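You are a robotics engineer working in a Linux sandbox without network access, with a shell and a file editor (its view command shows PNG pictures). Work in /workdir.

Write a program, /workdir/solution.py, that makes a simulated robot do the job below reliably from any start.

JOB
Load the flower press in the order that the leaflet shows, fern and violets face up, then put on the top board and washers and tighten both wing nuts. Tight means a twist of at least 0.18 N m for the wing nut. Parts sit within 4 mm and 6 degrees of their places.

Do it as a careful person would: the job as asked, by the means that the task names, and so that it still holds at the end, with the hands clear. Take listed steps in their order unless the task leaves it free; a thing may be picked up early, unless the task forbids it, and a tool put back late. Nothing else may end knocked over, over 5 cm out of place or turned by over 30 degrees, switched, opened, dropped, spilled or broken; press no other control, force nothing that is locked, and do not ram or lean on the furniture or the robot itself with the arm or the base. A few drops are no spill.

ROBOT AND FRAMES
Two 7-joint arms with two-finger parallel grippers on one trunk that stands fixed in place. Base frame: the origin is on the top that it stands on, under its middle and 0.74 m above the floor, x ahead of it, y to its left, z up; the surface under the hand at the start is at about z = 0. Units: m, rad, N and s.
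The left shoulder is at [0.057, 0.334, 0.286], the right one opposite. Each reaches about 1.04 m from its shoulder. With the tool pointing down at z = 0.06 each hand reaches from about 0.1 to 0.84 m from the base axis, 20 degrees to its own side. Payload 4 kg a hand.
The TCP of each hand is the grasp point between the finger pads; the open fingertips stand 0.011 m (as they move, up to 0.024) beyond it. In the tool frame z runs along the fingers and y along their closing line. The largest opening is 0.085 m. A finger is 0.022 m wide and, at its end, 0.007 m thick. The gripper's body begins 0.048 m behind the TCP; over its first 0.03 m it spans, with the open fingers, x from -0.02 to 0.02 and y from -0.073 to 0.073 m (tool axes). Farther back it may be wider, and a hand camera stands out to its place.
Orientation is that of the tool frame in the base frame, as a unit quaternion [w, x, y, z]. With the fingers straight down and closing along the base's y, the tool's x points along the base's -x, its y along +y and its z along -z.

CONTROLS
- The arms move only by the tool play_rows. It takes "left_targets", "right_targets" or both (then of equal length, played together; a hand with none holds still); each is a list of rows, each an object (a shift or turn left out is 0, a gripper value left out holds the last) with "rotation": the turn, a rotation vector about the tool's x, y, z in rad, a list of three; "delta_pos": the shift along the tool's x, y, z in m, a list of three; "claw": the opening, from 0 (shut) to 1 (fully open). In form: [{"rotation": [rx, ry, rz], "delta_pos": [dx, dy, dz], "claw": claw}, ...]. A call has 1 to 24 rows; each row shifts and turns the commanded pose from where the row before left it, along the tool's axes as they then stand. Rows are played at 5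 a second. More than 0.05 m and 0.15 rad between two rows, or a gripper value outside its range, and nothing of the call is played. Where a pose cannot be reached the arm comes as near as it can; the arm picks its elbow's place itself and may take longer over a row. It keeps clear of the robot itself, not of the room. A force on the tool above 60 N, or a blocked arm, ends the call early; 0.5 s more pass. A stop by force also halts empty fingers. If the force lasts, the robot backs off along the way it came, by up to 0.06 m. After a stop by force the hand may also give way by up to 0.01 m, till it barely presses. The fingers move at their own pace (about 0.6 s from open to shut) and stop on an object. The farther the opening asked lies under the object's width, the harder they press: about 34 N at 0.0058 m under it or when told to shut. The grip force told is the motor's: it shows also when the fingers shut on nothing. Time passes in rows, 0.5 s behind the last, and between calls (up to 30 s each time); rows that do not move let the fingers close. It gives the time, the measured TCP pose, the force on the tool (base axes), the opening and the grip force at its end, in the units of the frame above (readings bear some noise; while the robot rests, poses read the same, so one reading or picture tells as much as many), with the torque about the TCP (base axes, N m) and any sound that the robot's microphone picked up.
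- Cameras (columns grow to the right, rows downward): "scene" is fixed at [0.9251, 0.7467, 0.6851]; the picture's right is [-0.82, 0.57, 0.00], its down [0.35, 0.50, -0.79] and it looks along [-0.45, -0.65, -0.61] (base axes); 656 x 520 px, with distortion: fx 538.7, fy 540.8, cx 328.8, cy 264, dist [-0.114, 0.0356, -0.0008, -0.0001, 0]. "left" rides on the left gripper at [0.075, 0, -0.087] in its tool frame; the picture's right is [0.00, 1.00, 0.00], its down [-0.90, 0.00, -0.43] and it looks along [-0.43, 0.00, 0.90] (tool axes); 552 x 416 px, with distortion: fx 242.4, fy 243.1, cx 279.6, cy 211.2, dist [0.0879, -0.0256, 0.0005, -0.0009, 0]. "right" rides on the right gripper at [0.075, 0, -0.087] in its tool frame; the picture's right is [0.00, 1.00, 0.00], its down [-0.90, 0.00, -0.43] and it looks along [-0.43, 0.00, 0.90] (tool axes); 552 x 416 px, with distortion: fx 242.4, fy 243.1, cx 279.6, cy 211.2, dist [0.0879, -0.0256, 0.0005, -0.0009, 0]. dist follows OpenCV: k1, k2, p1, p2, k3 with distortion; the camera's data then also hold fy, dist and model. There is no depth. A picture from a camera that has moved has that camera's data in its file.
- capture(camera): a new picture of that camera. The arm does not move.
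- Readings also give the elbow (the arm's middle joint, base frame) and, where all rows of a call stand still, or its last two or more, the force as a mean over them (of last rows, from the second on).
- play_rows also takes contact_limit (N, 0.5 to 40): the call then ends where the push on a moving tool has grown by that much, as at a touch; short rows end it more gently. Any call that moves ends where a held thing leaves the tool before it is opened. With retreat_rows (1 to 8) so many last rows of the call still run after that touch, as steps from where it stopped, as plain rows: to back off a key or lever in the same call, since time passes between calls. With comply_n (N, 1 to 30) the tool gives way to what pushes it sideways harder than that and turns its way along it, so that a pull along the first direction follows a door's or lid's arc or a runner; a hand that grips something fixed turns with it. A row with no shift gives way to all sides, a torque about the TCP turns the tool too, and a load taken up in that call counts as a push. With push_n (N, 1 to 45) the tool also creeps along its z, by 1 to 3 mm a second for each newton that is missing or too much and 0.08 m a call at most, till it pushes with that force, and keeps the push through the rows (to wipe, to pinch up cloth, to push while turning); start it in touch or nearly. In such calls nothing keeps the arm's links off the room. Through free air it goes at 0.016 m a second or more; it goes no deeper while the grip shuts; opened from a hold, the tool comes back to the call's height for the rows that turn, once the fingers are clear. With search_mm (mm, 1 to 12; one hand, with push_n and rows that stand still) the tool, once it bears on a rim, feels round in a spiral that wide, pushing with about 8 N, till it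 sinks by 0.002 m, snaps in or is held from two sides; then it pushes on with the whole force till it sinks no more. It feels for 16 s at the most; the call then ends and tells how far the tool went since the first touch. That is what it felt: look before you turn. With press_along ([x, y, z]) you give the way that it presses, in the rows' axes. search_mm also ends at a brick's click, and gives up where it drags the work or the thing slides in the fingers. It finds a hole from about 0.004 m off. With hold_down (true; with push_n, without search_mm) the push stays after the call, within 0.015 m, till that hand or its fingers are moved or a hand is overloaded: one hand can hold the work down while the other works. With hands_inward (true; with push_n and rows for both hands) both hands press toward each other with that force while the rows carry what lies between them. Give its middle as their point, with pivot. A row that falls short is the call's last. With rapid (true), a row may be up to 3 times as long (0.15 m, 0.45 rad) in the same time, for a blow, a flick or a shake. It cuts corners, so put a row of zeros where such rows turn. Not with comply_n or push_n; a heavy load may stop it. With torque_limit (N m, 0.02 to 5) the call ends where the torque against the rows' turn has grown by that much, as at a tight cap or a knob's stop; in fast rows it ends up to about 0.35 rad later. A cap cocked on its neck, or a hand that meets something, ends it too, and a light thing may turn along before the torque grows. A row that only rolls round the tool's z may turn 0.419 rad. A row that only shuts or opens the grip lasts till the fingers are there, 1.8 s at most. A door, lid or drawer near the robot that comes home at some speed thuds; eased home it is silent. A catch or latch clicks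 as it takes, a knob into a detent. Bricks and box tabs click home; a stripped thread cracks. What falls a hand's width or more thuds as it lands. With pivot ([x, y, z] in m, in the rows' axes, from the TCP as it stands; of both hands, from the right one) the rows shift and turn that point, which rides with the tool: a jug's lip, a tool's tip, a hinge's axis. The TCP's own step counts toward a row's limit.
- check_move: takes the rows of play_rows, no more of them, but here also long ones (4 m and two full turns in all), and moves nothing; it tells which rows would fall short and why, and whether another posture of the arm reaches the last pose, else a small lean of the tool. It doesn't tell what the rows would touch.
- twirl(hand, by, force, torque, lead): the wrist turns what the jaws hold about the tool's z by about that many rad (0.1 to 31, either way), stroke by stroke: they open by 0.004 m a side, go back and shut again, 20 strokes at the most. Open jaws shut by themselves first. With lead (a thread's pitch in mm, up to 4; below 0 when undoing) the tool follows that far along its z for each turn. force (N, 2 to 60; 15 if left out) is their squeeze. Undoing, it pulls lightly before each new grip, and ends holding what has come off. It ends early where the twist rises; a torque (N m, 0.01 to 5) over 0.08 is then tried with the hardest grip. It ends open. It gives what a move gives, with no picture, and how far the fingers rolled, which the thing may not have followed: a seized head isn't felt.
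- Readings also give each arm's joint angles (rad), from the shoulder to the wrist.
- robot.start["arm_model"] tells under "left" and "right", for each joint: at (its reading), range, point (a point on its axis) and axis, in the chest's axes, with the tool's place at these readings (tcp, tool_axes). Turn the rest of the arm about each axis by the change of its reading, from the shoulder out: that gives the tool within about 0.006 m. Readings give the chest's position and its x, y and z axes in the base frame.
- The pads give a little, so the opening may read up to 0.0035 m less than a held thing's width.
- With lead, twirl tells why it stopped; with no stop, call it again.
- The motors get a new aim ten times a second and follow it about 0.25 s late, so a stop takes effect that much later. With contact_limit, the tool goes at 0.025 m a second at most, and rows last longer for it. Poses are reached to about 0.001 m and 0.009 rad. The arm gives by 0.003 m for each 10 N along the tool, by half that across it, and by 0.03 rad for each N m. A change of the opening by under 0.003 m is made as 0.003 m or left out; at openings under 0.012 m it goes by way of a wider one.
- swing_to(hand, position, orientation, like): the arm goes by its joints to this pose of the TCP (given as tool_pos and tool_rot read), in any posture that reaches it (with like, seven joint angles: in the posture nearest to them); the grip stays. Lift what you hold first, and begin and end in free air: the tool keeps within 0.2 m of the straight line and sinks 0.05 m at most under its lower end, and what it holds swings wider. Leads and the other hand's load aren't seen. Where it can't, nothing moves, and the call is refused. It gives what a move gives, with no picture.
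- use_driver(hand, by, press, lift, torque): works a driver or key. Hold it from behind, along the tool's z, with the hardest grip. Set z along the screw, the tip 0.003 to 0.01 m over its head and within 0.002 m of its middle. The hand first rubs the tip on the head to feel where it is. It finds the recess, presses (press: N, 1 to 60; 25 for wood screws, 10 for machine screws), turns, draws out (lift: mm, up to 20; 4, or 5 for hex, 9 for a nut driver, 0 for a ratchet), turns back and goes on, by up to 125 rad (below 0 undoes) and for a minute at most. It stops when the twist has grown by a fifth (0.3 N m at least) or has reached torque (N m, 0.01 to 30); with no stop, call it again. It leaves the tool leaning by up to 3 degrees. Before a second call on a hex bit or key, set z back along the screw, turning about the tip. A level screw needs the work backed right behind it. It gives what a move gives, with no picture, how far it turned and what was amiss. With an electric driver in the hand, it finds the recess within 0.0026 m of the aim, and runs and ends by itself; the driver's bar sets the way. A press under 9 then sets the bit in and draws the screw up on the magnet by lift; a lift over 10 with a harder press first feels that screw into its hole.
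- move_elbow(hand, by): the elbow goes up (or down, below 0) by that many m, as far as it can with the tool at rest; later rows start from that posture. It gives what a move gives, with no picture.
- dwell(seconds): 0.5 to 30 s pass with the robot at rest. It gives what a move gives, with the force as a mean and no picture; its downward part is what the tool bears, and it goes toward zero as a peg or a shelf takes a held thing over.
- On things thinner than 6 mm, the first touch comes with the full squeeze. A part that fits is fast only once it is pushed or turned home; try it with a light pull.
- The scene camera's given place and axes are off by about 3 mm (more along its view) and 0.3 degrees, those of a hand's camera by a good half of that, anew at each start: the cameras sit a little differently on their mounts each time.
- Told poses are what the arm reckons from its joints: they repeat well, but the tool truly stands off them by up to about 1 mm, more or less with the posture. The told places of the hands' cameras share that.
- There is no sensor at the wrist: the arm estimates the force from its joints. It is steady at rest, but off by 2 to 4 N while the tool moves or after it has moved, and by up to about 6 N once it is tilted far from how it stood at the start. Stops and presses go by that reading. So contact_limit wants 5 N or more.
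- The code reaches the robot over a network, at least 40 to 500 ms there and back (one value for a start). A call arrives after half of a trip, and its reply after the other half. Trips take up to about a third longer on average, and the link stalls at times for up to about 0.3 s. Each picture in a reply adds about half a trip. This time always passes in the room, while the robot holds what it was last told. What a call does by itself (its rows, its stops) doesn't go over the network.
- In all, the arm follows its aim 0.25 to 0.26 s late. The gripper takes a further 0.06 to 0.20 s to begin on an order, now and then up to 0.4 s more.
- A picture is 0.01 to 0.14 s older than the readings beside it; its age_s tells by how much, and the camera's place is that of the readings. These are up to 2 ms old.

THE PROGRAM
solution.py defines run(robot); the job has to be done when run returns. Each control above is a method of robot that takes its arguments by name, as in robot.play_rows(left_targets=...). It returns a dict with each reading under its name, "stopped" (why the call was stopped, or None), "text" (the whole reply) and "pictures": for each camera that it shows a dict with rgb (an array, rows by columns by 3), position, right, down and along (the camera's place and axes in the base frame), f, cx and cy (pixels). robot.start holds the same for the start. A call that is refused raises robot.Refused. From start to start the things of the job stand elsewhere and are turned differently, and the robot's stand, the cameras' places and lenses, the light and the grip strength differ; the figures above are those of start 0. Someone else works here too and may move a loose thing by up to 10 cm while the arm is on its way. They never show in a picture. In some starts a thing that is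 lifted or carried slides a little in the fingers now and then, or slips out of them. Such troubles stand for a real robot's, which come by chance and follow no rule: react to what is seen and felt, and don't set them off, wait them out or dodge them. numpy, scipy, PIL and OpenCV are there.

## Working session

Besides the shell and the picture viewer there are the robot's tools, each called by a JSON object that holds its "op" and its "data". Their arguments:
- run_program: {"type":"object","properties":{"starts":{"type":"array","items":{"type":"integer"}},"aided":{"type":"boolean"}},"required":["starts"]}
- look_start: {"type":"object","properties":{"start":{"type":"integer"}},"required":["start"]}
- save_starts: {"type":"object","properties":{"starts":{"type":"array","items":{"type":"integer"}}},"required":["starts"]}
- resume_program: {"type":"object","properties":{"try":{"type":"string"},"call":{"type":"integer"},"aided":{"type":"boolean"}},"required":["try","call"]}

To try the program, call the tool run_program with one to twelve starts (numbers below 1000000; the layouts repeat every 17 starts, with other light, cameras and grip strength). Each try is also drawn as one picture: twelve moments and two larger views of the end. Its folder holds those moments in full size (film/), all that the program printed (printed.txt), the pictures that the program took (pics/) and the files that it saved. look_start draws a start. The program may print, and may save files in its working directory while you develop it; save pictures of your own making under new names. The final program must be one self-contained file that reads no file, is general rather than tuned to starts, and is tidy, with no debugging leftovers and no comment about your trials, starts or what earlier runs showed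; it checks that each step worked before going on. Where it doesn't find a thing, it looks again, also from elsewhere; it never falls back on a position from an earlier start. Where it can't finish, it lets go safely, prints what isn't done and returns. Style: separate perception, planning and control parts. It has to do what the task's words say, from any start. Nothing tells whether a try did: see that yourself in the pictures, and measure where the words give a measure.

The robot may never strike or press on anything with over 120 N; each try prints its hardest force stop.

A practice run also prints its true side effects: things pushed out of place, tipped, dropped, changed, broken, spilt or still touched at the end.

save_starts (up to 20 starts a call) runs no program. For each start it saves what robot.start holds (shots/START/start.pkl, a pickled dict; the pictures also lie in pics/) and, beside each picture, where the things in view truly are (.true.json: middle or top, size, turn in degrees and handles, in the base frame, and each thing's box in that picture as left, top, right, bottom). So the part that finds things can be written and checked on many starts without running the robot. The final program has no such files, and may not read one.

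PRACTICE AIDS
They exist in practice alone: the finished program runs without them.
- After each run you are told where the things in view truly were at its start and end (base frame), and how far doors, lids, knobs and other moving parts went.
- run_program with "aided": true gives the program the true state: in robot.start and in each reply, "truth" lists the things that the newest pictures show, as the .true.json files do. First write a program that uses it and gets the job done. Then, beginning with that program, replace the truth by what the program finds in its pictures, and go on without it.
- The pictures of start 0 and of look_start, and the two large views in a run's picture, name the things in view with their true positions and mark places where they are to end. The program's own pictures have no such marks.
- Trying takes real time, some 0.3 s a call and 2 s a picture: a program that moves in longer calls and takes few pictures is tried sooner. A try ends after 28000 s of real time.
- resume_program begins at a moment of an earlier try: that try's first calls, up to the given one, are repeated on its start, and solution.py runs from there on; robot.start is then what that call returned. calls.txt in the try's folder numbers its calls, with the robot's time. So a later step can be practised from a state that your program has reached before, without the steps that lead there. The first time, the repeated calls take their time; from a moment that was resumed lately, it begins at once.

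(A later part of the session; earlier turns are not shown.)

```bash
cd /workdir && cat dev/trace.py; wc -l runs/014_start*/trace.txt; grep -n "survey_racks" runs/014_start5/trace.txt | head; awk '/survey_racks/{f=1} f' runs/014_start5/trace.txt | cut -c1-220 | head -230
```

```text
# ---- dev tracing ----
import pickle, time, traceback, functools
np.set_printoptions(precision=1, suppress=True, linewidth=220)
LOG=[]; OUT=open('trace.txt','w'); G={}
def T(*a):
    print(f"{G['rd'].get('time_s',0):6.1f}",*a,file=OUT,flush=True)
def fmt(x):
    if isinstance(x,Body): return f"<{x.kind} {x.position*1000} y{np.degrees(x.yaw):.1f} t{np.degrees(x.tilt):.1f} s{x.score:.2f}>"
    if isinstance(x,Arm): return x.name
    if isinstance(x,View): return f"V{getattr(x,'idx','')}"
    if isinstance(x,Option): return f"Opt({x.arm.name} {fmt(x.free[0])} c{x.cost:.0f})"
    if isinstance(x,Grasp): return f"Grasp({fmt(x.pose)} feel={x.feel} c{x.cost:.0f})"
    if isinstance(x,np.ndarray) and x.shape==(6,): return f"{x[:3]*1000}{np.degrees(x[3:])}"
    if isinstance(x,(float,np.floating)): return f"{x:.4f}"
    if isinstance(x,(tuple,list)): return '('+','.join(fmt(i) for i in x)+')'
    if callable(x) or hasattr(x,'__next__'): return '..'
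    return str(x)
def traced(owner,name,extra=None,args=True):
    f=globals()[name] if owner is None else getattr(owner,name)
    @functools.wraps(f)
    def g(*a,**k):
        A=' '.join(fmt(x) for x in a if not isinstance(x,(Hands,Scout,Job))) if args else ''
        try: r=f(*a,**k)
        except Trouble as e:
            T('!!',name,A,type(e).__name__,e); raise
        T(name,A,'->',fmt(r),extra(*a) if extra else ''); return r
    if owner is None: globals()[name]=g
    else: setattr(owner,name,g)
class Spy:
    def __init__(s,r): s.r=r; s.start=r.start; s.Refused=getattr(r,'Refused',Exception)
    def __getattr__(s,n):
        def f(**k):
            r=getattr(s.r,n)(**k)
            if n=='capture':
                LOG.append((k['camera'],r,{a:b for a,b in G['rd'].items() if a not in('pictures','truth','text','arm_model')}))
            elif n=='check_move':
                if 'every row' not in r['text']: T('   check:',r['text'][:200].replace('\n',' '))
            elif n!='play_rows' or r.get('stopped'): T('   ',n,r.get('stopped'),r['text'][:r['text'].find('time_s')][:400].replace('\n',' ') if n!='play_rows' else '')
            if 'sound' in r['text'] or 'heard' in r['text']: T('    SOUND',[l for l in r['text'].split('\n') if 'sound' in l or 'heard' in l])
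            return r
        return f
_look=Arm.look
def look(self):
    v=_look(self); v.idx=len(LOG)-1
    LOG[-1]+=(dict(mount=self.mount.copy(),gap=self.gap,tool=(v.tool.position,v.tool.axes),held=self.held and (self.held.position,self.held.axes,self.held.kind),press=(self.layout.press.position,self.layout.press.axes) if self.layout.press else None,stack=list(self.layout.stack)),)
    return v
Arm.look=look
def TRACE():
    traced(None,'begin',lambda *a:'',False)
    traced(Arm,'settle',lambda s,p:'err '+fmt(s.pose-s.near(p)))
    traced(Arm,'lower',lambda s,p:'err '+fmt(s.pose-s.near(p))+' F'+str(s.reading('wrist_force')))
    traced(Arm,'close_on',lambda s,g:f"gap {s.gap} F {s.reading('finger_force')} J {np.array(s.reading('joint angles'))}")
    traced(Scout,'survey',lambda s:fmt([s.layout.leaflet,s.layout.press,*s.layout.racks])+str(len(s.layout.layers)))
    traced(Scout,'calibrate',lambda s,a:str(a.mount*1000))
    traced(Scout,'measure_press',lambda s,v:fmt(s.layout.press))
    traced(Scout,'search_press'); traced(Scout,'note_stacked'); traced(Scout,'pinpoint_stud',lambda s,*a:fmt(s.layout.press)); traced(Scout,'note_brass')
    for n in ('measure_layer','measure_brass','seen_on_stud','put_aside','set_down'): traced(Hands,n)
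    traced(Hands,'watch_held',lambda s,a:fmt(a.held)+f" p{np.degrees(upright_pitch(a.held)):.1f}")
    traced(Hands,'lift',lambda s,a,*_:fmt(a.held),False)
    for n in ('load_layer','put_on_stud','tighten'): traced(Job,n,lambda *a:'======')
_init=Job.__init__
def init(self,robot):
    _init(self,robot); G['rd']=self.arms[0].readings; G['job']=self
Job.__init__=init
_run=run
def run(robot):
    G['rd']={}; TRACE(); t0=time.process_time()
    try: (G.get('main') or _run)(Spy(robot))
    except Exception: traceback.print_exc(file=OUT); print(traceback.format_exc()[-200:])
    finally:
        print('robot time',G['rd'].get('time_s'),'cpu',round(time.process_time()-t0),'pics',len(LOG)); OUT.flush()
        pickle.dump(LOG,open('log.pkl','wb'))
  122 runs/014_start0/trace.txt
  205 runs/014_start3/trace.txt
  322 runs/014_start5/trace.txt
  269 runs/014_start8/trace.txt
  918 total
```

View /workdir/runs/014_start5/film.png

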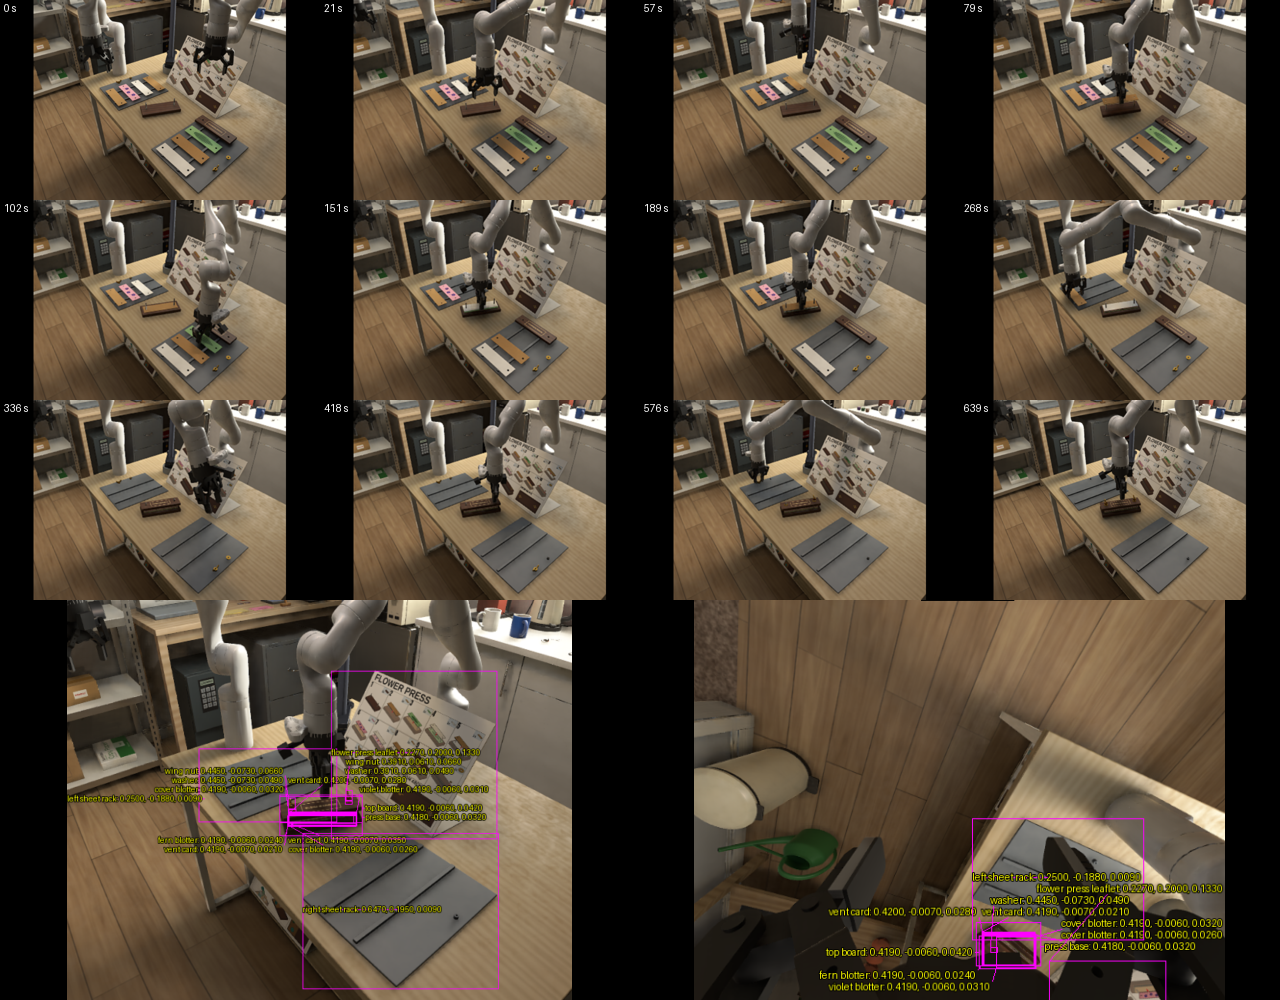

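```bash
cd /workdir && awk '/load_layer.*top board/{f=1} f' runs/014_start5/trace.txt | cut -c1-200 | head -185
```

```text
 325.8 load_layer False top board -> None ======
 330.0 begin  -> Opt(left [ 235.2 -244.6  254.6][120.   11.5   0. ] c2) 
 330.0 note_brass V38 -> (<washer [ 199.7 -292.5   11.2] y0.0 t0.0 s1.00>,<washer [ 144.3 -232.1   11.2] y0.0 t0.0 s1.00>) 
 336.2 begin  -> Opt(left [667.5 207.4 254.8][240.   25.2   0. ] c3) 
 336.2 note_brass V39 -> (<washer [689.2 303.4  11.2] y0.0 t0.0 s1.00>,<wing nut [750.3 248.7   3.5] y0.0 t0.0 s0.99>,<wing nut [908.2 109.5   3.5] y0.0 t0.0 s0.68>) 
 339.2 begin  -> Opt(left [671.1 235.7  97. ][255.   0.   0.] c0) 
 341.1 measure_brass left <washer [689.2 303.4  11.2] y0.0 t0.0 s1.00> [689.2 303.4  92. ][255.   0.   0.] -> <washer [690.3 301.8  13.4] y-0.0 t1.3 s0.88> 
 343.4 begin  -> Opt(left [657.3 241.9 104.3][-120.    -1.     0.9] c0) 
 345.5 measure_brass left <washer [690.3 301.8  13.4] y-0.0 t1.3 s0.88> [692.2 302.4  98.1][-120.    -1.     0.9] -> <washer [690.3 302.   15.3] y-0.0 t1.6 s0.88> 
 348.0 begin  -> Opt(left [640.3 250.1 103.3][-135.     1.3    0.9] c0) 
 349.9 measure_brass left <washer [690.3 302.   15.3] y-0.0 t1.6 s0.88> [689.8 299.7  99.9][-135.     1.3    0.9] -> <washer [690.1 301.9  15.9] y-0.1 t5.6 s0.90> 
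 353.1 begin  -> Opt(left [624.5 260.1 100.2][-150.1    5.1    2.3] c0) 
 355.7 measure_brass left <washer [690.1 301.9  15.9] y-0.1 t5.6 s0.90> [685.2 295.3 100.2][-150.1    5.1    2.3] -> <washer [690.1 301.9  13.4] y-0.0 t2.1 s0.87> 
 360.3 settle left [690.8 302.1  55. ][-150.    -2.     0.6] -> None err [0.2 0.1 0.3][ 0.1 -0.2 -0.2]
 362.2 lower left [690.8 302.1  33. ][-150.    -2.     0.6] -> -0.0009 err [-0.7 -0.1 -0.9][ 0.  -0.3 -0.1] F[-0.6, -1.2, 0.9]
 364.8 close_on left Grasp([690.8 302.1  33. ][-150.    -2.     0.6] feel=False c0) -> None gap 0.0164 F 43.5 J [ 0.1  1.1  0.1  1.  -0.1  1.1 -0.5]
 366.9 lift  -> None <washer [ 0.7  0.  18.8] y-180.0 t179.8 s0.87>
 370.8 begin  -> Opt(left [418.5  -7.6 115. ][112.2   0.    0. ] c0) 
 370.8 watch_held left -> (V48,0.0014) <washer [-0.2  0.5 18.2] y178.3 t177.7 s0.91> p-2.1
 370.8 measure_press V48 -> True <press base [418.4  -7.5  20. ] y112.3 t0.0 s1.00>
 373.1 watch_held left -> (V49,0.0004) <washer [-0.1  0.5 18.2] y178.7 t175.6 s0.88> p-4.2
 373.1 pinpoint_stud V49 1 False -> <stud [390.7  58.5  64. ] y112.3 t0.0 s0.95> <press base [418.1  -8.1  20. ] y112.3 t0.0 s1.00>
 375.6 watch_held left -> (V50,0.0012) <washer [-0.8  0.6 17.7] y177.4 t175.5 s0.89> p-4.1
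 378.1 settle left [392.3  56.9  86.5][109.6  -4.1  -1. ] -> None err [ 0.1  0.4 -0.3][-0.   0.3  0.1]
 378.1     play_rows stopped in row 5 (left hand): the force on the tool changed by as much as was asked; the commanded pose now lies on the row's line, as far along as the tool got 
 380.0 lower left [392.3  56.9  72.1][109.6  -4.1  -1. ] -> 0.0072 err [-0.   0.6  7.2][-0.   0.1  0.2] F[-0.8, -0.3, 2.2]
 382.4 watch_held left -> (V51,0.0002) <washer [-0.9  0.5 17.6] y176.7 t175.3 s0.90> p-4.4
 386.9 settle left [392.5  55.4  86.4][109.   -4.4  -0.5] -> None err [-0.  -0.6 -0.2][ 0.1  0.  -0.2]
 386.9     play_rows stopped in row 5 (left hand): the force on the tool changed by as much as was asked; the commanded pose now lies on the row's line, as far along as the tool got 
 388.8 lower left [392.5  55.4  72. ][109.   -4.4  -0.5] -> 0.0074 err [0.1 0.2 7.4][ 0.1 -0.   0.2] F[-0.3, -0.9, 0.8]
 391.0 watch_held left -> (V52,0.0004) <washer [-0.8  0.6 17.6] y175.2 t176.2 s0.89> p-3.1
 392.7 settle left [391.9  58.4  86.7][107.4  -3.1  -1.5] -> None err [0.1 0.  0.4][0.2 0.  0.1]
 392.7     play_rows stopped in row 5 (left hand): the force on the tool changed by as much as was asked; the commanded pose now lies on the row's line, as far along as the tool got 
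 394.6 lower left [391.9  58.4  72.2][107.4  -3.1  -1.5] -> 0.0066 err [0.5 0.4 6.6][0.2 0.  0.3] F[0.4, -1.9, 1.4]
 396.6 watch_held left -> (V53,0.0004) <washer [-0.9  0.7 17.6] y173.2 t176.5 s0.88> p-2.6
 398.3 settle left [391.4  57.   86.6][105.4  -2.6  -1.9] -> None err [ 0.  -0.4 -0. ][-0.1 -0.1 -0.1]
 398.3     play_rows stopped in row 5 (left hand): the force on the tool changed by as much as was asked; the commanded pose now lies on the row's line, as far along as the tool got 
 400.2 lower left [391.4  57.   72.2][105.4  -2.6  -1.9] -> 0.0076 err [-0.3  0.   7.6][-0.1  0.  -0. ] F[0.6, -0.6, 0.9]
 402.4 watch_held left -> (V54,0.0002) <washer [-0.9  0.6 17.6] y173.2 t176.4 s0.88> p-2.5
 405.2 settle left [393.5  57.6  86.5][105.3  -2.5  -2.4] -> None err [-0.5 -0.2 -0. ][ 0.1 -0.3  0. ]
 405.2     play_rows stopped in row 5 (left hand): the force on the tool changed by as much as was asked; the commanded pose now lies on the row's line, as far along as the tool got 
 407.1 lower left [393.5  57.6  72.1][105.3  -2.5  -2.4] -> 0.0075 err [0.5 0.3 7.5][ 0.1 -0.2 -0.1] F[-1.0, -0.4, 0.7]
 409.1 watch_held left -> (V55,0.0002) <washer [-0.9  0.5 17.6] y173.1 t176.4 s0.88> p-2.9
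 410.8 settle left [392.8  54.7  86.4][105.4  -2.9  -1.8] -> None err [-0.2  0.1  0.2][ 0.1  0.2 -0.3]
 410.8     play_rows stopped in row 5 (left hand): the force on the tool changed by as much as was asked; the commanded pose now lies on the row's line, as far along as the tool got 
 412.6 lower left [392.8  54.7  72. ][105.4  -2.9  -1.8] -> 0.0079 err [-0.1  0.   7.9][ 0.1  0.2 -0.3] F[-0.2, -1.3, 1.1]
 414.7 watch_held left -> (V56,0.0006) <washer [-0.9  0.6 17.6] y170.0 t176.6 s0.88> p-2.1
 416.3 settle left [391.6  59.7  86.7][102.2  -2.1  -2.2] -> None err [-0.1  0.3 -0.2][-0.2  0.2  0.1]
 418.2 lower left [391.6  59.7  72.3][102.2  -2.1  -2.2] -> 0.0013 err [0.1 0.2 1.3][-0.2  0.1  0.2] F[-0.2, -1.2, 3.5]
 418.2 watch_held left -> (V57,0.0014) <washer [-1.2  0.7 17.4] y167.1 t174.7 s0.84> p4.9
 422.3 seen_on_stud V58 washer 1 -> <washer [391.   58.8  50.4] y112.3 t0.0 s0.72> 
 422.3 put_on_stud False washer set() -> None ======
 426.2 begin  -> Opt(left [ 109.3 -171.5   97. ][120.   0.   0.] c0) 
 428.2 measure_brass left <washer [ 144.3 -232.1   11.2] y0.0 t0.0 s1.00> [ 144.3 -232.1   92. ][120.   0.   0.] -> <washer [ 144.5 -233.2   14.9] y-0.0 t2.7 s0.89> 
 430.8 begin  -> Opt(left [  98.9 -182.   105.6][135.   -1.   -2.5] c0) 
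 433.1 measure_brass left <washer [ 144.5 -233.2   14.9] y-0.0 t2.7 s0.89> [ 148.2 -231.6   99.4][135.   -1.   -2.5] -> <washer [ 144.6 -233.2   15. ] y-0.0 t1.5 s0.88> 
 435.8 begin  -> Opt(left [ 108.2 -174.5  105.4][120.   -0.6   1.3] c0) 
 437.8 measure_brass left <washer [ 144.6 -233.2   15. ] y-0.0 t1.5 s0.88> [ 143.3 -235.    99.6][120.   -0.6   1.3] -> <washer [ 144.4 -233.3   15. ] y0.0 t0.9 s0.87> 
 440.4 begin  -> Opt(left [  96.3 -184.   105.5][135.   -0.7  -0.6] c0) 
 442.5 measure_brass left <washer [ 144.4 -233.3   15. ] y0.0 t0.9 s0.87> [ 145.8 -233.4   99.7][135.   -0.7  -0.6] -> <washer [ 144.4 -233.2   14.4] y-0.0 t1.6 s0.88> 
 444.8 begin  -> Opt(left [ 108.4 -174.8  105.2][120.   -0.9   1.3] c0) 
 447.0 measure_brass left <washer [ 144.4 -233.2   14.4] y-0.0 t1.6 s0.88> [ 143.4 -235.3   99. ][120.   -0.9   1.3] -> <washer [ 144.4 -233.    14.4] y-0.0 t2.8 s0.89> 
 447.0 !! put_on_stud False washer {1} Trouble the washer cannot be taken as it lies
 451.6 begin  -> Opt(left [418.1  -8.1 115. ][112.3   0.    0. ] c0) 
 451.6 measure_press V69 -> True <press base [418.5  -7.4  20. ] y112.2 t0.0 s1.00>
 451.6 seen_on_stud V69 washer 0 -> None 
 455.9 begin  -> Opt(left [ 234.7 -231.9   97. ][60.  0.  0.] c0) 
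 458.3 measure_brass left <washer [ 199.7 -292.5   11.2] y0.0 t0.0 s1.00> [ 199.7 -292.5   92. ][60.  0.  0.] -> <wing nut [ 199.  -291.3    6.3] y-47.1 t0.0 s0.80> 
 462.7 begin  -> Opt(left [ 109.5 -172.4  100.2][120.   0.   0.] c0) 
 465.7 measure_brass left <washer [ 144.4 -233.    14.4] y-0.0 t2.8 s0.89> [ 144.5 -233.    95.2][120.   0.   0.] -> <washer [ 144.6 -233.3   14.8] y-0.0 t2.2 s0.89> 
 468.2 begin  -> Opt(left [  97.6 -181.4  104.4][135.   -0.1  -2.2] c0) 
 470.2 measure_brass left <washer [ 144.6 -233.3   14.8] y-0.0 t2.2 s0.89> [ 146.9 -231.    99.3][135.   -0.1  -2.2] -> <washer [ 144.5 -233.2   14.4] y-0.0 t1.7 s0.88> 
 473.0 begin  -> Opt(left [ 108.8 -175.2  105.4][120.   -1.2   1.2] c0) 
 475.1 measure_brass left <washer [ 144.5 -233.2   14.4] y-0.0 t1.7 s0.88> [ 143.8 -235.7   99. ][120.   -1.2   1.2] -> <washer [ 144.6 -233.5   14.7] y-0.0 t1.6 s0.88> 
 477.5 begin  -> Opt(left [  97.3 -182.8  104.8][135.   -0.4  -1.5] c0) 
 479.7 measure_brass left <washer [ 144.6 -233.5   14.7] y-0.0 t1.6 s0.88> [ 146.6 -232.4   99.3][135.   -0.4  -1.5] -> <washer [ 144.3 -233.2   14.6] y0.0 t0.5 s0.88> 
 483.0 settle left [ 144.5 -233.2   56.2][135.   -0.4  -0.3] -> None err [-0.4 -0.3  0.3][-0.   0.2 -0. ]
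 484.8 lower left [ 144.5 -233.2   34.2][135.   -0.4  -0.3] -> -0.0001 err [-0.5  0.3 -0.1][-0.   0.2  0.1] F[-0.2, -0.7, 0.0]
 487.5 close_on left Grasp([ 144.5 -233.2   34.2][135.   -0.4  -0.3] feel=False c0) -> None gap 0.018 F 43.8 J [ 1.3  0.9 -0.2  1.4  0.1  0.9 -0.7]
 488.7 lift  -> None <washer [ 0.   0.  19.8] y-180.0 t179.9 s0.88>
 491.5 begin  -> Opt(left [418.5  -7.4 115. ][112.2   0.    0. ] c10) 
 491.5 watch_held left -> (V80,0.0013) <washer [-0.6  0.5 19.3] y-179.4 t178.0 s0.90> p-1.9
 491.5 measure_press V80 -> True <press base [418.5  -7.7  20. ] y112.2 t0.0 s1.00>
 493.9 watch_held left -> (V81,0.0004) <washer [-0.7  0.5 19.3] y178.7 t178.2 s0.91> p-1.8
 493.9 pinpoint_stud V81 0 False -> <stud [446.1 -74.7  64. ] y112.2 t0.0 s0.86> <press base [418.9  -8.   20. ] y112.2 t0.0 s1.00>
 495.6 watch_held left -> (V82,0.0002) <washer [-0.7  0.5 19.3] y177.8 t177.6 s0.87> p-2.2
 497.2 settle left [447.4 -75.7  88.3][109.9  -2.2  -1. ] -> None err [0.  0.5 0.2][ 0.  -0.3  0.1]
 497.2     play_rows stopped in row 5 (left hand): the force on the tool changed by as much as was asked; the commanded pose now lies on the row's line, as far along as the tool got 
 499.2 lower left [447.4 -75.7  72.8][109.9  -2.2  -1. ] -> 0.0102 err [ 0.4 -0.4 10.2][ 0.  -0.1  0.2] F[1.4, -2.5, 0.4]
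 501.3 watch_held left -> (V83,0.0002) <washer [-0.7  0.5 19.3] y177.1 t178.2 s0.86> p-1.8
 502.9 settle left [447.6 -76.9  88.3][109.2  -1.8  -0.2] -> None err [-0.3  0.  -0.3][ 0.1  0.  -0.2]
 502.9     play_rows stopped in row 5 (left hand): the force on the tool changed by as much as was asked; the commanded pose now lies on the row's line, as far along as the tool got 
 504.8 lower left [447.6 -76.9  72.8][109.2  -1.8  -0.2] -> 0.0102 err [-0.1 -0.1 10.2][ 0.1  0.  -0.2] F[1.4, -1.7, 1.0]
 506.9 watch_held left -> (V84,0.0001) <washer [-0.7  0.5 19.3] y177.5 t178.4 s0.90> p-1.7
 508.5 settle left [446.7 -74.4  88.3][109.6  -1.6  -0.3] -> None err [ 0.   0.3 -0.5][-0.3 -0.1  0.3]
 510.5 lower left [446.7 -74.4  72.9][109.6  -1.6  -0.3] -> 0.0002 err [ 0.  -0.   0.2][-0.3 -0.1  0.3] F[-0.2, -2.0, -0.2]
 510.5 watch_held left -> (V85,0.0007) <washer [-0.6  0.5 19.4] y175.1 t178.9 s0.76> p0.9
 514.8 seen_on_stud V86 washer 0 -> <washer [446.5 -74.4  49.9] y112.2 t0.0 s0.73> 
 514.8 put_on_stud True washer {1} -> None ======
 519.1 begin  -> Opt(left [663.6 225.4  88.1][195.   20.1   0. ] c14) 
 521.1 measure_brass left <wing nut [750.3 248.7   3.5] y0.0 t0.0 s0.99> [728.8 242.9  88.1][195.   20.1   0. ] -> <wing nut [749.7 248.5   6.2] y139.3 t0.0 s0.77> 
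 524.6 begin  -> Opt(left [704.1 195.4 104.6][-130.7    0.    -0. ] c0) 
 526.5 measure_brass left <wing nut [749.7 248.5   6.2] y139.3 t0.0 s0.77> [749.7 248.5  99.6][-130.7    0.    -0. ] -> <wing nut [750.1 248.8   7.2] y138.8 t0.0 s0.80> 
 530.2 settle left [750.1 248.8  57.6][-131.2   -0.    -0. ] -> None err [-0.1 -0.1 -0.3][0.2 0.2 0.2]
 532.0 lower left [750.1 248.8  35.6][-131.2   -0.    -0. ] -> -0.0008 err [-0.1  0.2 -0.8][0.2 0.1 0.2] F[0.5, -1.5, 0.5]
 534.7 close_on left Grasp([750.1 248.8  35.6][-131.2   -0.    -0. ] feel=False c0) -> None gap 0.036 F 43.8 J [ 0.2  1.2  0.2  0.7 -0.2  1.3 -0.9]
 536.3 lift  -> None <wing nut [ 0.1 -0.1 28.1] y-89.8 t179.8 s0.80>
 540.6 begin  -> Opt(left [418.9  -8.  115. ][112.4   0.    0. ] c0) 
 540.6 watch_held left -> (V91,0.0016) <wing nut [ 0.2  0.1 28.2] y-87.6 t177.0 s0.94> p0.7
 540.6 measure_press V91 -> True <press base [418.5  -7.6  20. ] y112.2 t0.0 s1.00>
 543.0 watch_held left -> (V92,0.0007) <wing nut [ 0.3 -0.1 28.3] y-86.1 t175.7 s0.92> p0.6
 543.0 pinpoint_stud V92 1 True -> <washer [390.7  59.5  48.2] y112.2 t0.0 s0.69> <press base [417.9  -7.2  20. ] y112.2 t0.0 s1.00>
 544.7 watch_held left -> (V93,0.0004) <wing nut [ 0.4  0.  28.4] y-86.8 t176.6 s0.65> p0.4
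 548.7 settle left [391.9  60.7  97.3][115.5   0.4  -3.3] -> None err [ 0.1 -0.5 -0.3][-0.  -0.2  0.2]
 548.7     play_rows stopped in row 5 (left hand): the force on the tool changed by as much as was asked; the commanded pose now lies on the row's line, as far along as the tool got 
 550.9 lower left [391.9  60.7  83.3][115.5   0.4  -3.3] -> 0.0030 err [ 1.  -0.3  3. ][-0.  -0.   0.4] F[0.6, -0.3, 0.7]
 550.9 watch_held left -> (V94,0.0018) <wing nut [ 1.7 -0.4 28.4] y-89.2 t172.1 s0.53> p-6.9
 555.2 seen_on_stud V95 wing nut 1 -> None 
 555.2 !! put_on_stud False wing nut set() Trouble the wing nut is not on its stud
 557.4 begin  -> Opt(left [417.9  -7.2 115. ][112.2   0.    0. ] c0) 
 557.4 measure_press V96 -> True <press base [418.5  -7.2  20. ] y112.0 t0.0 s0.63>
 557.4 seen_on_stud V96 wing nut 0 -> None 
 557.4 seen_on_stud V96 wing nut 1 -> <wing nut [391.3  59.5  56.3] y-156.1 t0.0 s0.72> 
 557.4 put_on_stud True wing nut set() -> None ======
 561.1 begin  -> Opt(left [ 234.  -230.7   99.8][60.  0.  0.] c0) 
 563.0 measure_brass left <wing nut [ 199.  -291.3    6.3] y-47.1 t0.0 s0.80> [ 199.  -291.3   94.8][60.  0.  0.] -> <wing nut [ 198.9 -291.5    7.1] y132.8 t0.0 s0.80> 
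 566.1 begin  -> Opt(left [ 260.2 -234.7   99.3][42.8 10.  -0. ] c26) 
 568.2 measure_brass left <wing nut [ 198.9 -291.5    7.1] y132.8 t0.0 s0.80> [ 209.  -282.1   99.3][42.8 10.  -0. ] -> <wing nut [ 198.9 -291.7    6.8] y132.9 t0.0 s0.69> 
 571.8 settle left [ 200.7 -290.    57. ][42.9 10.  -0. ] -> None err [-0.2  0.  -0.6][0.3 0.1 0.1]
 573.6 lower left [ 200.7 -290.    35. ][42.9 10.  -0. ] -> -0.0004 err [ 0.3  0.4 -0.4][ 0.3  0.1 -0. ] F[0.4, -0.6, -0.2]
 577.0 close_on left Grasp([ 200.7 -290.    35. ][42.9 10.  -0. ] feel=False c26) -> None gap 0.036 F 43.9 J [ 1.   1.1 -0.6  1.2  0.4  0.9  0.9]
 578.4 lift  -> None <wing nut [-2.2  0.  28.6] y90.3 t169.9 s0.69>
 581.4 begin  -> Opt(left [418.5  -7.2 115. ][112.3   0.    0. ] c10) 
 581.4 watch_held left -> (V101,0.0013) <wing nut [-2.8  0.1 28.5] y91.0 t166.3 s0.84> p13.5
 581.4 measure_press V101 -> True <press base [418.3  -7.3  20. ] y112.0 t0.0 s0.67>
 583.8 watch_held left -> (V102,0.0016) <wing nut [-2.  -0.4 28.8] y94.5 t167.6 s0.71> p11.0
 583.8 pinpoint_stud V102 0 True -> <washer [444.3 -72.2  48.2] y112.0 t0.0 s0.23> <press base [418.3  -7.3  20. ] y112.0 t0.0 s0.67>
 585.5 watch_held left -> (V103,0.0028) <wing nut [-1.2 -1.5 28.9] y99.7 t166.9 s0.72> p6.5
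 587.4 settle left [447.9 -70.   97.6][121.6   6.4 -11.5] -> None err [ 0.3 -0.2  0.5][-0.   0.1 -0.1]
 587.4     play_rows stopped in row 5 (left hand): the force on the tool changed by as much as was asked; the commanded pose now lies on the row's line, as far along as the tool got 
 589.2 lower left [447.9 -70.   83.6][121.6   6.4 -11.5] -> 0.0091 err [ 0.1 -0.4  9.1][-0.  -0.  -0.1] F[-1.1, -0.5, 1.2]
 591.3 watch_held left -> (V104,0.0014) <wing nut [-2.2 -1.2 28.6] y97.6 t164.1 s0.64> p11.6
 592.9 settle left [448.  -70.   97.3][119.6  11.4 -11. ] -> None err [0.1 0.4 0.4][ 0.  -0.2  0.4]
 592.9     play_rows stopped in row 4 (left hand): the force on the tool changed by as much as was asked; the commanded pose now lies on the row's line, as far along as the tool got 
 594.5 lower left [448.  -70.   83.3][119.6  11.4 -11. ] -> 0.0090 err [0.2 0.  9. ][ 0.  -0.2  0.2] F[0.4, -0.7, 1.1]
 596.6 watch_held left -> (V105,0.0016) <wing nut [-1.1 -1.6 29. ] y99.6 t166.8 s0.72> p6.3
 598.5 settle left [447.3 -69.   97.4][121.4   6.1 -11.7] -> None err [-0.   0.2  0.5][-0.2  0.1 -0.1]
 598.5     play_rows stopped in row 4 (left hand): the force on the tool changed by as much as was asked; the commanded pose now lies on the row's line, as far along as the tool got 
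 600.3 lower left [447.3 -69.   83.4][121.4   6.1 -11.7] -> 0.0094 err [ 0.6 -0.2  9.4][-0.2  0.2  0.1] F[0.9, -0.8, 1.4]
 602.4 watch_held left -> (V106,0.0013) <wing nut [-2.  -1.3 28.6] y99.5 t163.6 s0.63> p10.9
 604.1 settle left [446.8 -69.3  97.3][121.5  10.6 -12.5] -> None err [-0.5  0.   0.1][-0.   0.1 -0.2]
 604.1     play_rows stopped in row 4 (left hand): the force on the tool changed by as much as was asked; the commanded pose now lies on the row's line, as far along as the tool got 
 605.8 lower left [446.8 -69.3  83.3][121.5  10.6 -12.5] -> 0.0093 err [ 0.1 -0.1  9.3][-0.  -0.  -0.2] F[-1.9, -0.9, 1.3]
 608.0 watch_held left -> (V107,0.0011) <wing nut [-1.2 -1.5 28.9] y99.7 t166.5 s0.68> p7.3
 610.6 settle left [448.6 -69.3  97.4][121.5   7.2 -11.3] -> None err [-0.3 -0.1  0.2][0.2 0.  0.3]
 610.6     play_rows stopped in row 5 (left hand): the force on the tool changed by as much as was asked; the commanded pose now lies on the row's line, as far along as the tool got 
 612.9 lower left [448.6 -69.3  83.4][121.5   7.2 -11.3] -> 0.0045 err [ 0.5 -0.3  4.5][ 0.3 -0.1 -0. ] F[0.3, 0.0, 0.5]
 612.9 watch_held left -> (V108,0.0010) <wing nut [-0.5 -1.5 29.1] y101.4 t167.1 s0.72> p3.9
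 617.0 seen_on_stud V109 wing nut 0 -> <wing nut [445.2 -74.1  56.9] y-148.7 t0.0 s0.72> 
 617.0 put_on_stud False wing nut {1} -> None ======
 619.5 begin  -> Opt(left [418.3  -7.3 115. ][112.   0.   0.] c2) 
 619.5 measure_press V110 -> False <press base [418.3  -7.3  20. ] y112.0 t0.0 s0.67>
 622.0 begin  -> Opt(left [418.3  -7.3 115. ][112.   0.   0.] c2) 
 622.0 measure_press V111 -> False <press base [418.3  -7.3  20. ] y112.0 t0.0 s0.67>
 624.5 begin  -> Opt(left [418.3  -7.3 115. ][112.   0.   0.] c2) 
 624.5 measure_press V112 -> False <press base [418.3  -7.3  20. ] y112.0 t0.0 s0.67>
 624.5 !! tighten False 0 Trouble the press does not stay in its place
 626.8 begin  -> Opt(left [418.3  -7.3 115. ][112.   0.   0.] c2) 
 626.8 measure_press V113 -> False <press base [418.3  -7.3  20. ] y112.0 t0.0 s0.67>
 629.0 begin  -> Opt(left [418.3  -7.3 115. ][112.   0.   0.] c2) 
 629.0 measure_press V114 -> False <press base [418.3  -7.3  20. ] y112.0 t0.0 s0.67>
 631.2 begin  -> Opt(left [418.3  -7.3 115. ][112.   0.   0.] c2) 
 631.2 measure_press V115 -> False <press base [418.3  -7.3  20. ] y112.0 t0.0 s0.67>
 631.2 !! tighten True 0 Trouble the press does not stay in its place
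 633.5 begin  -> Opt(left [418.3  -7.3 115. ][112.   0.   0.] c2) 
 633.5 measure_press V116 -> False <press base [418.3  -7.3  20. ] y112.0 t0.0 s0.67>
 635.8 begin  -> Opt(left [418.3  -7.3 115. ][112.   0.   0.] c2) 
 635.8 measure_press V117 -> False <press base [418.3  -7.3  20. ] y112.0 t0.0 s0.67>
 638.2 begin  -> Opt(left [418.3  -7.3 115. ][112.   0.   0.] c2) 
 638.2 measure_press V118 -> False <press base [418.3  -7.3  20. ] y112.0 t0.0 s0.67>
 638.2 !! tighten True 0 Trouble the press does not stay in its place
Traceback (most recent call last):
  File "solution.py", line 2067, in run
    try: (G.get('main') or _run)(Spy(robot))
         ~~~~~~~~~~~~~~~~~~~~~~~^^^^^^^^^^^^
```

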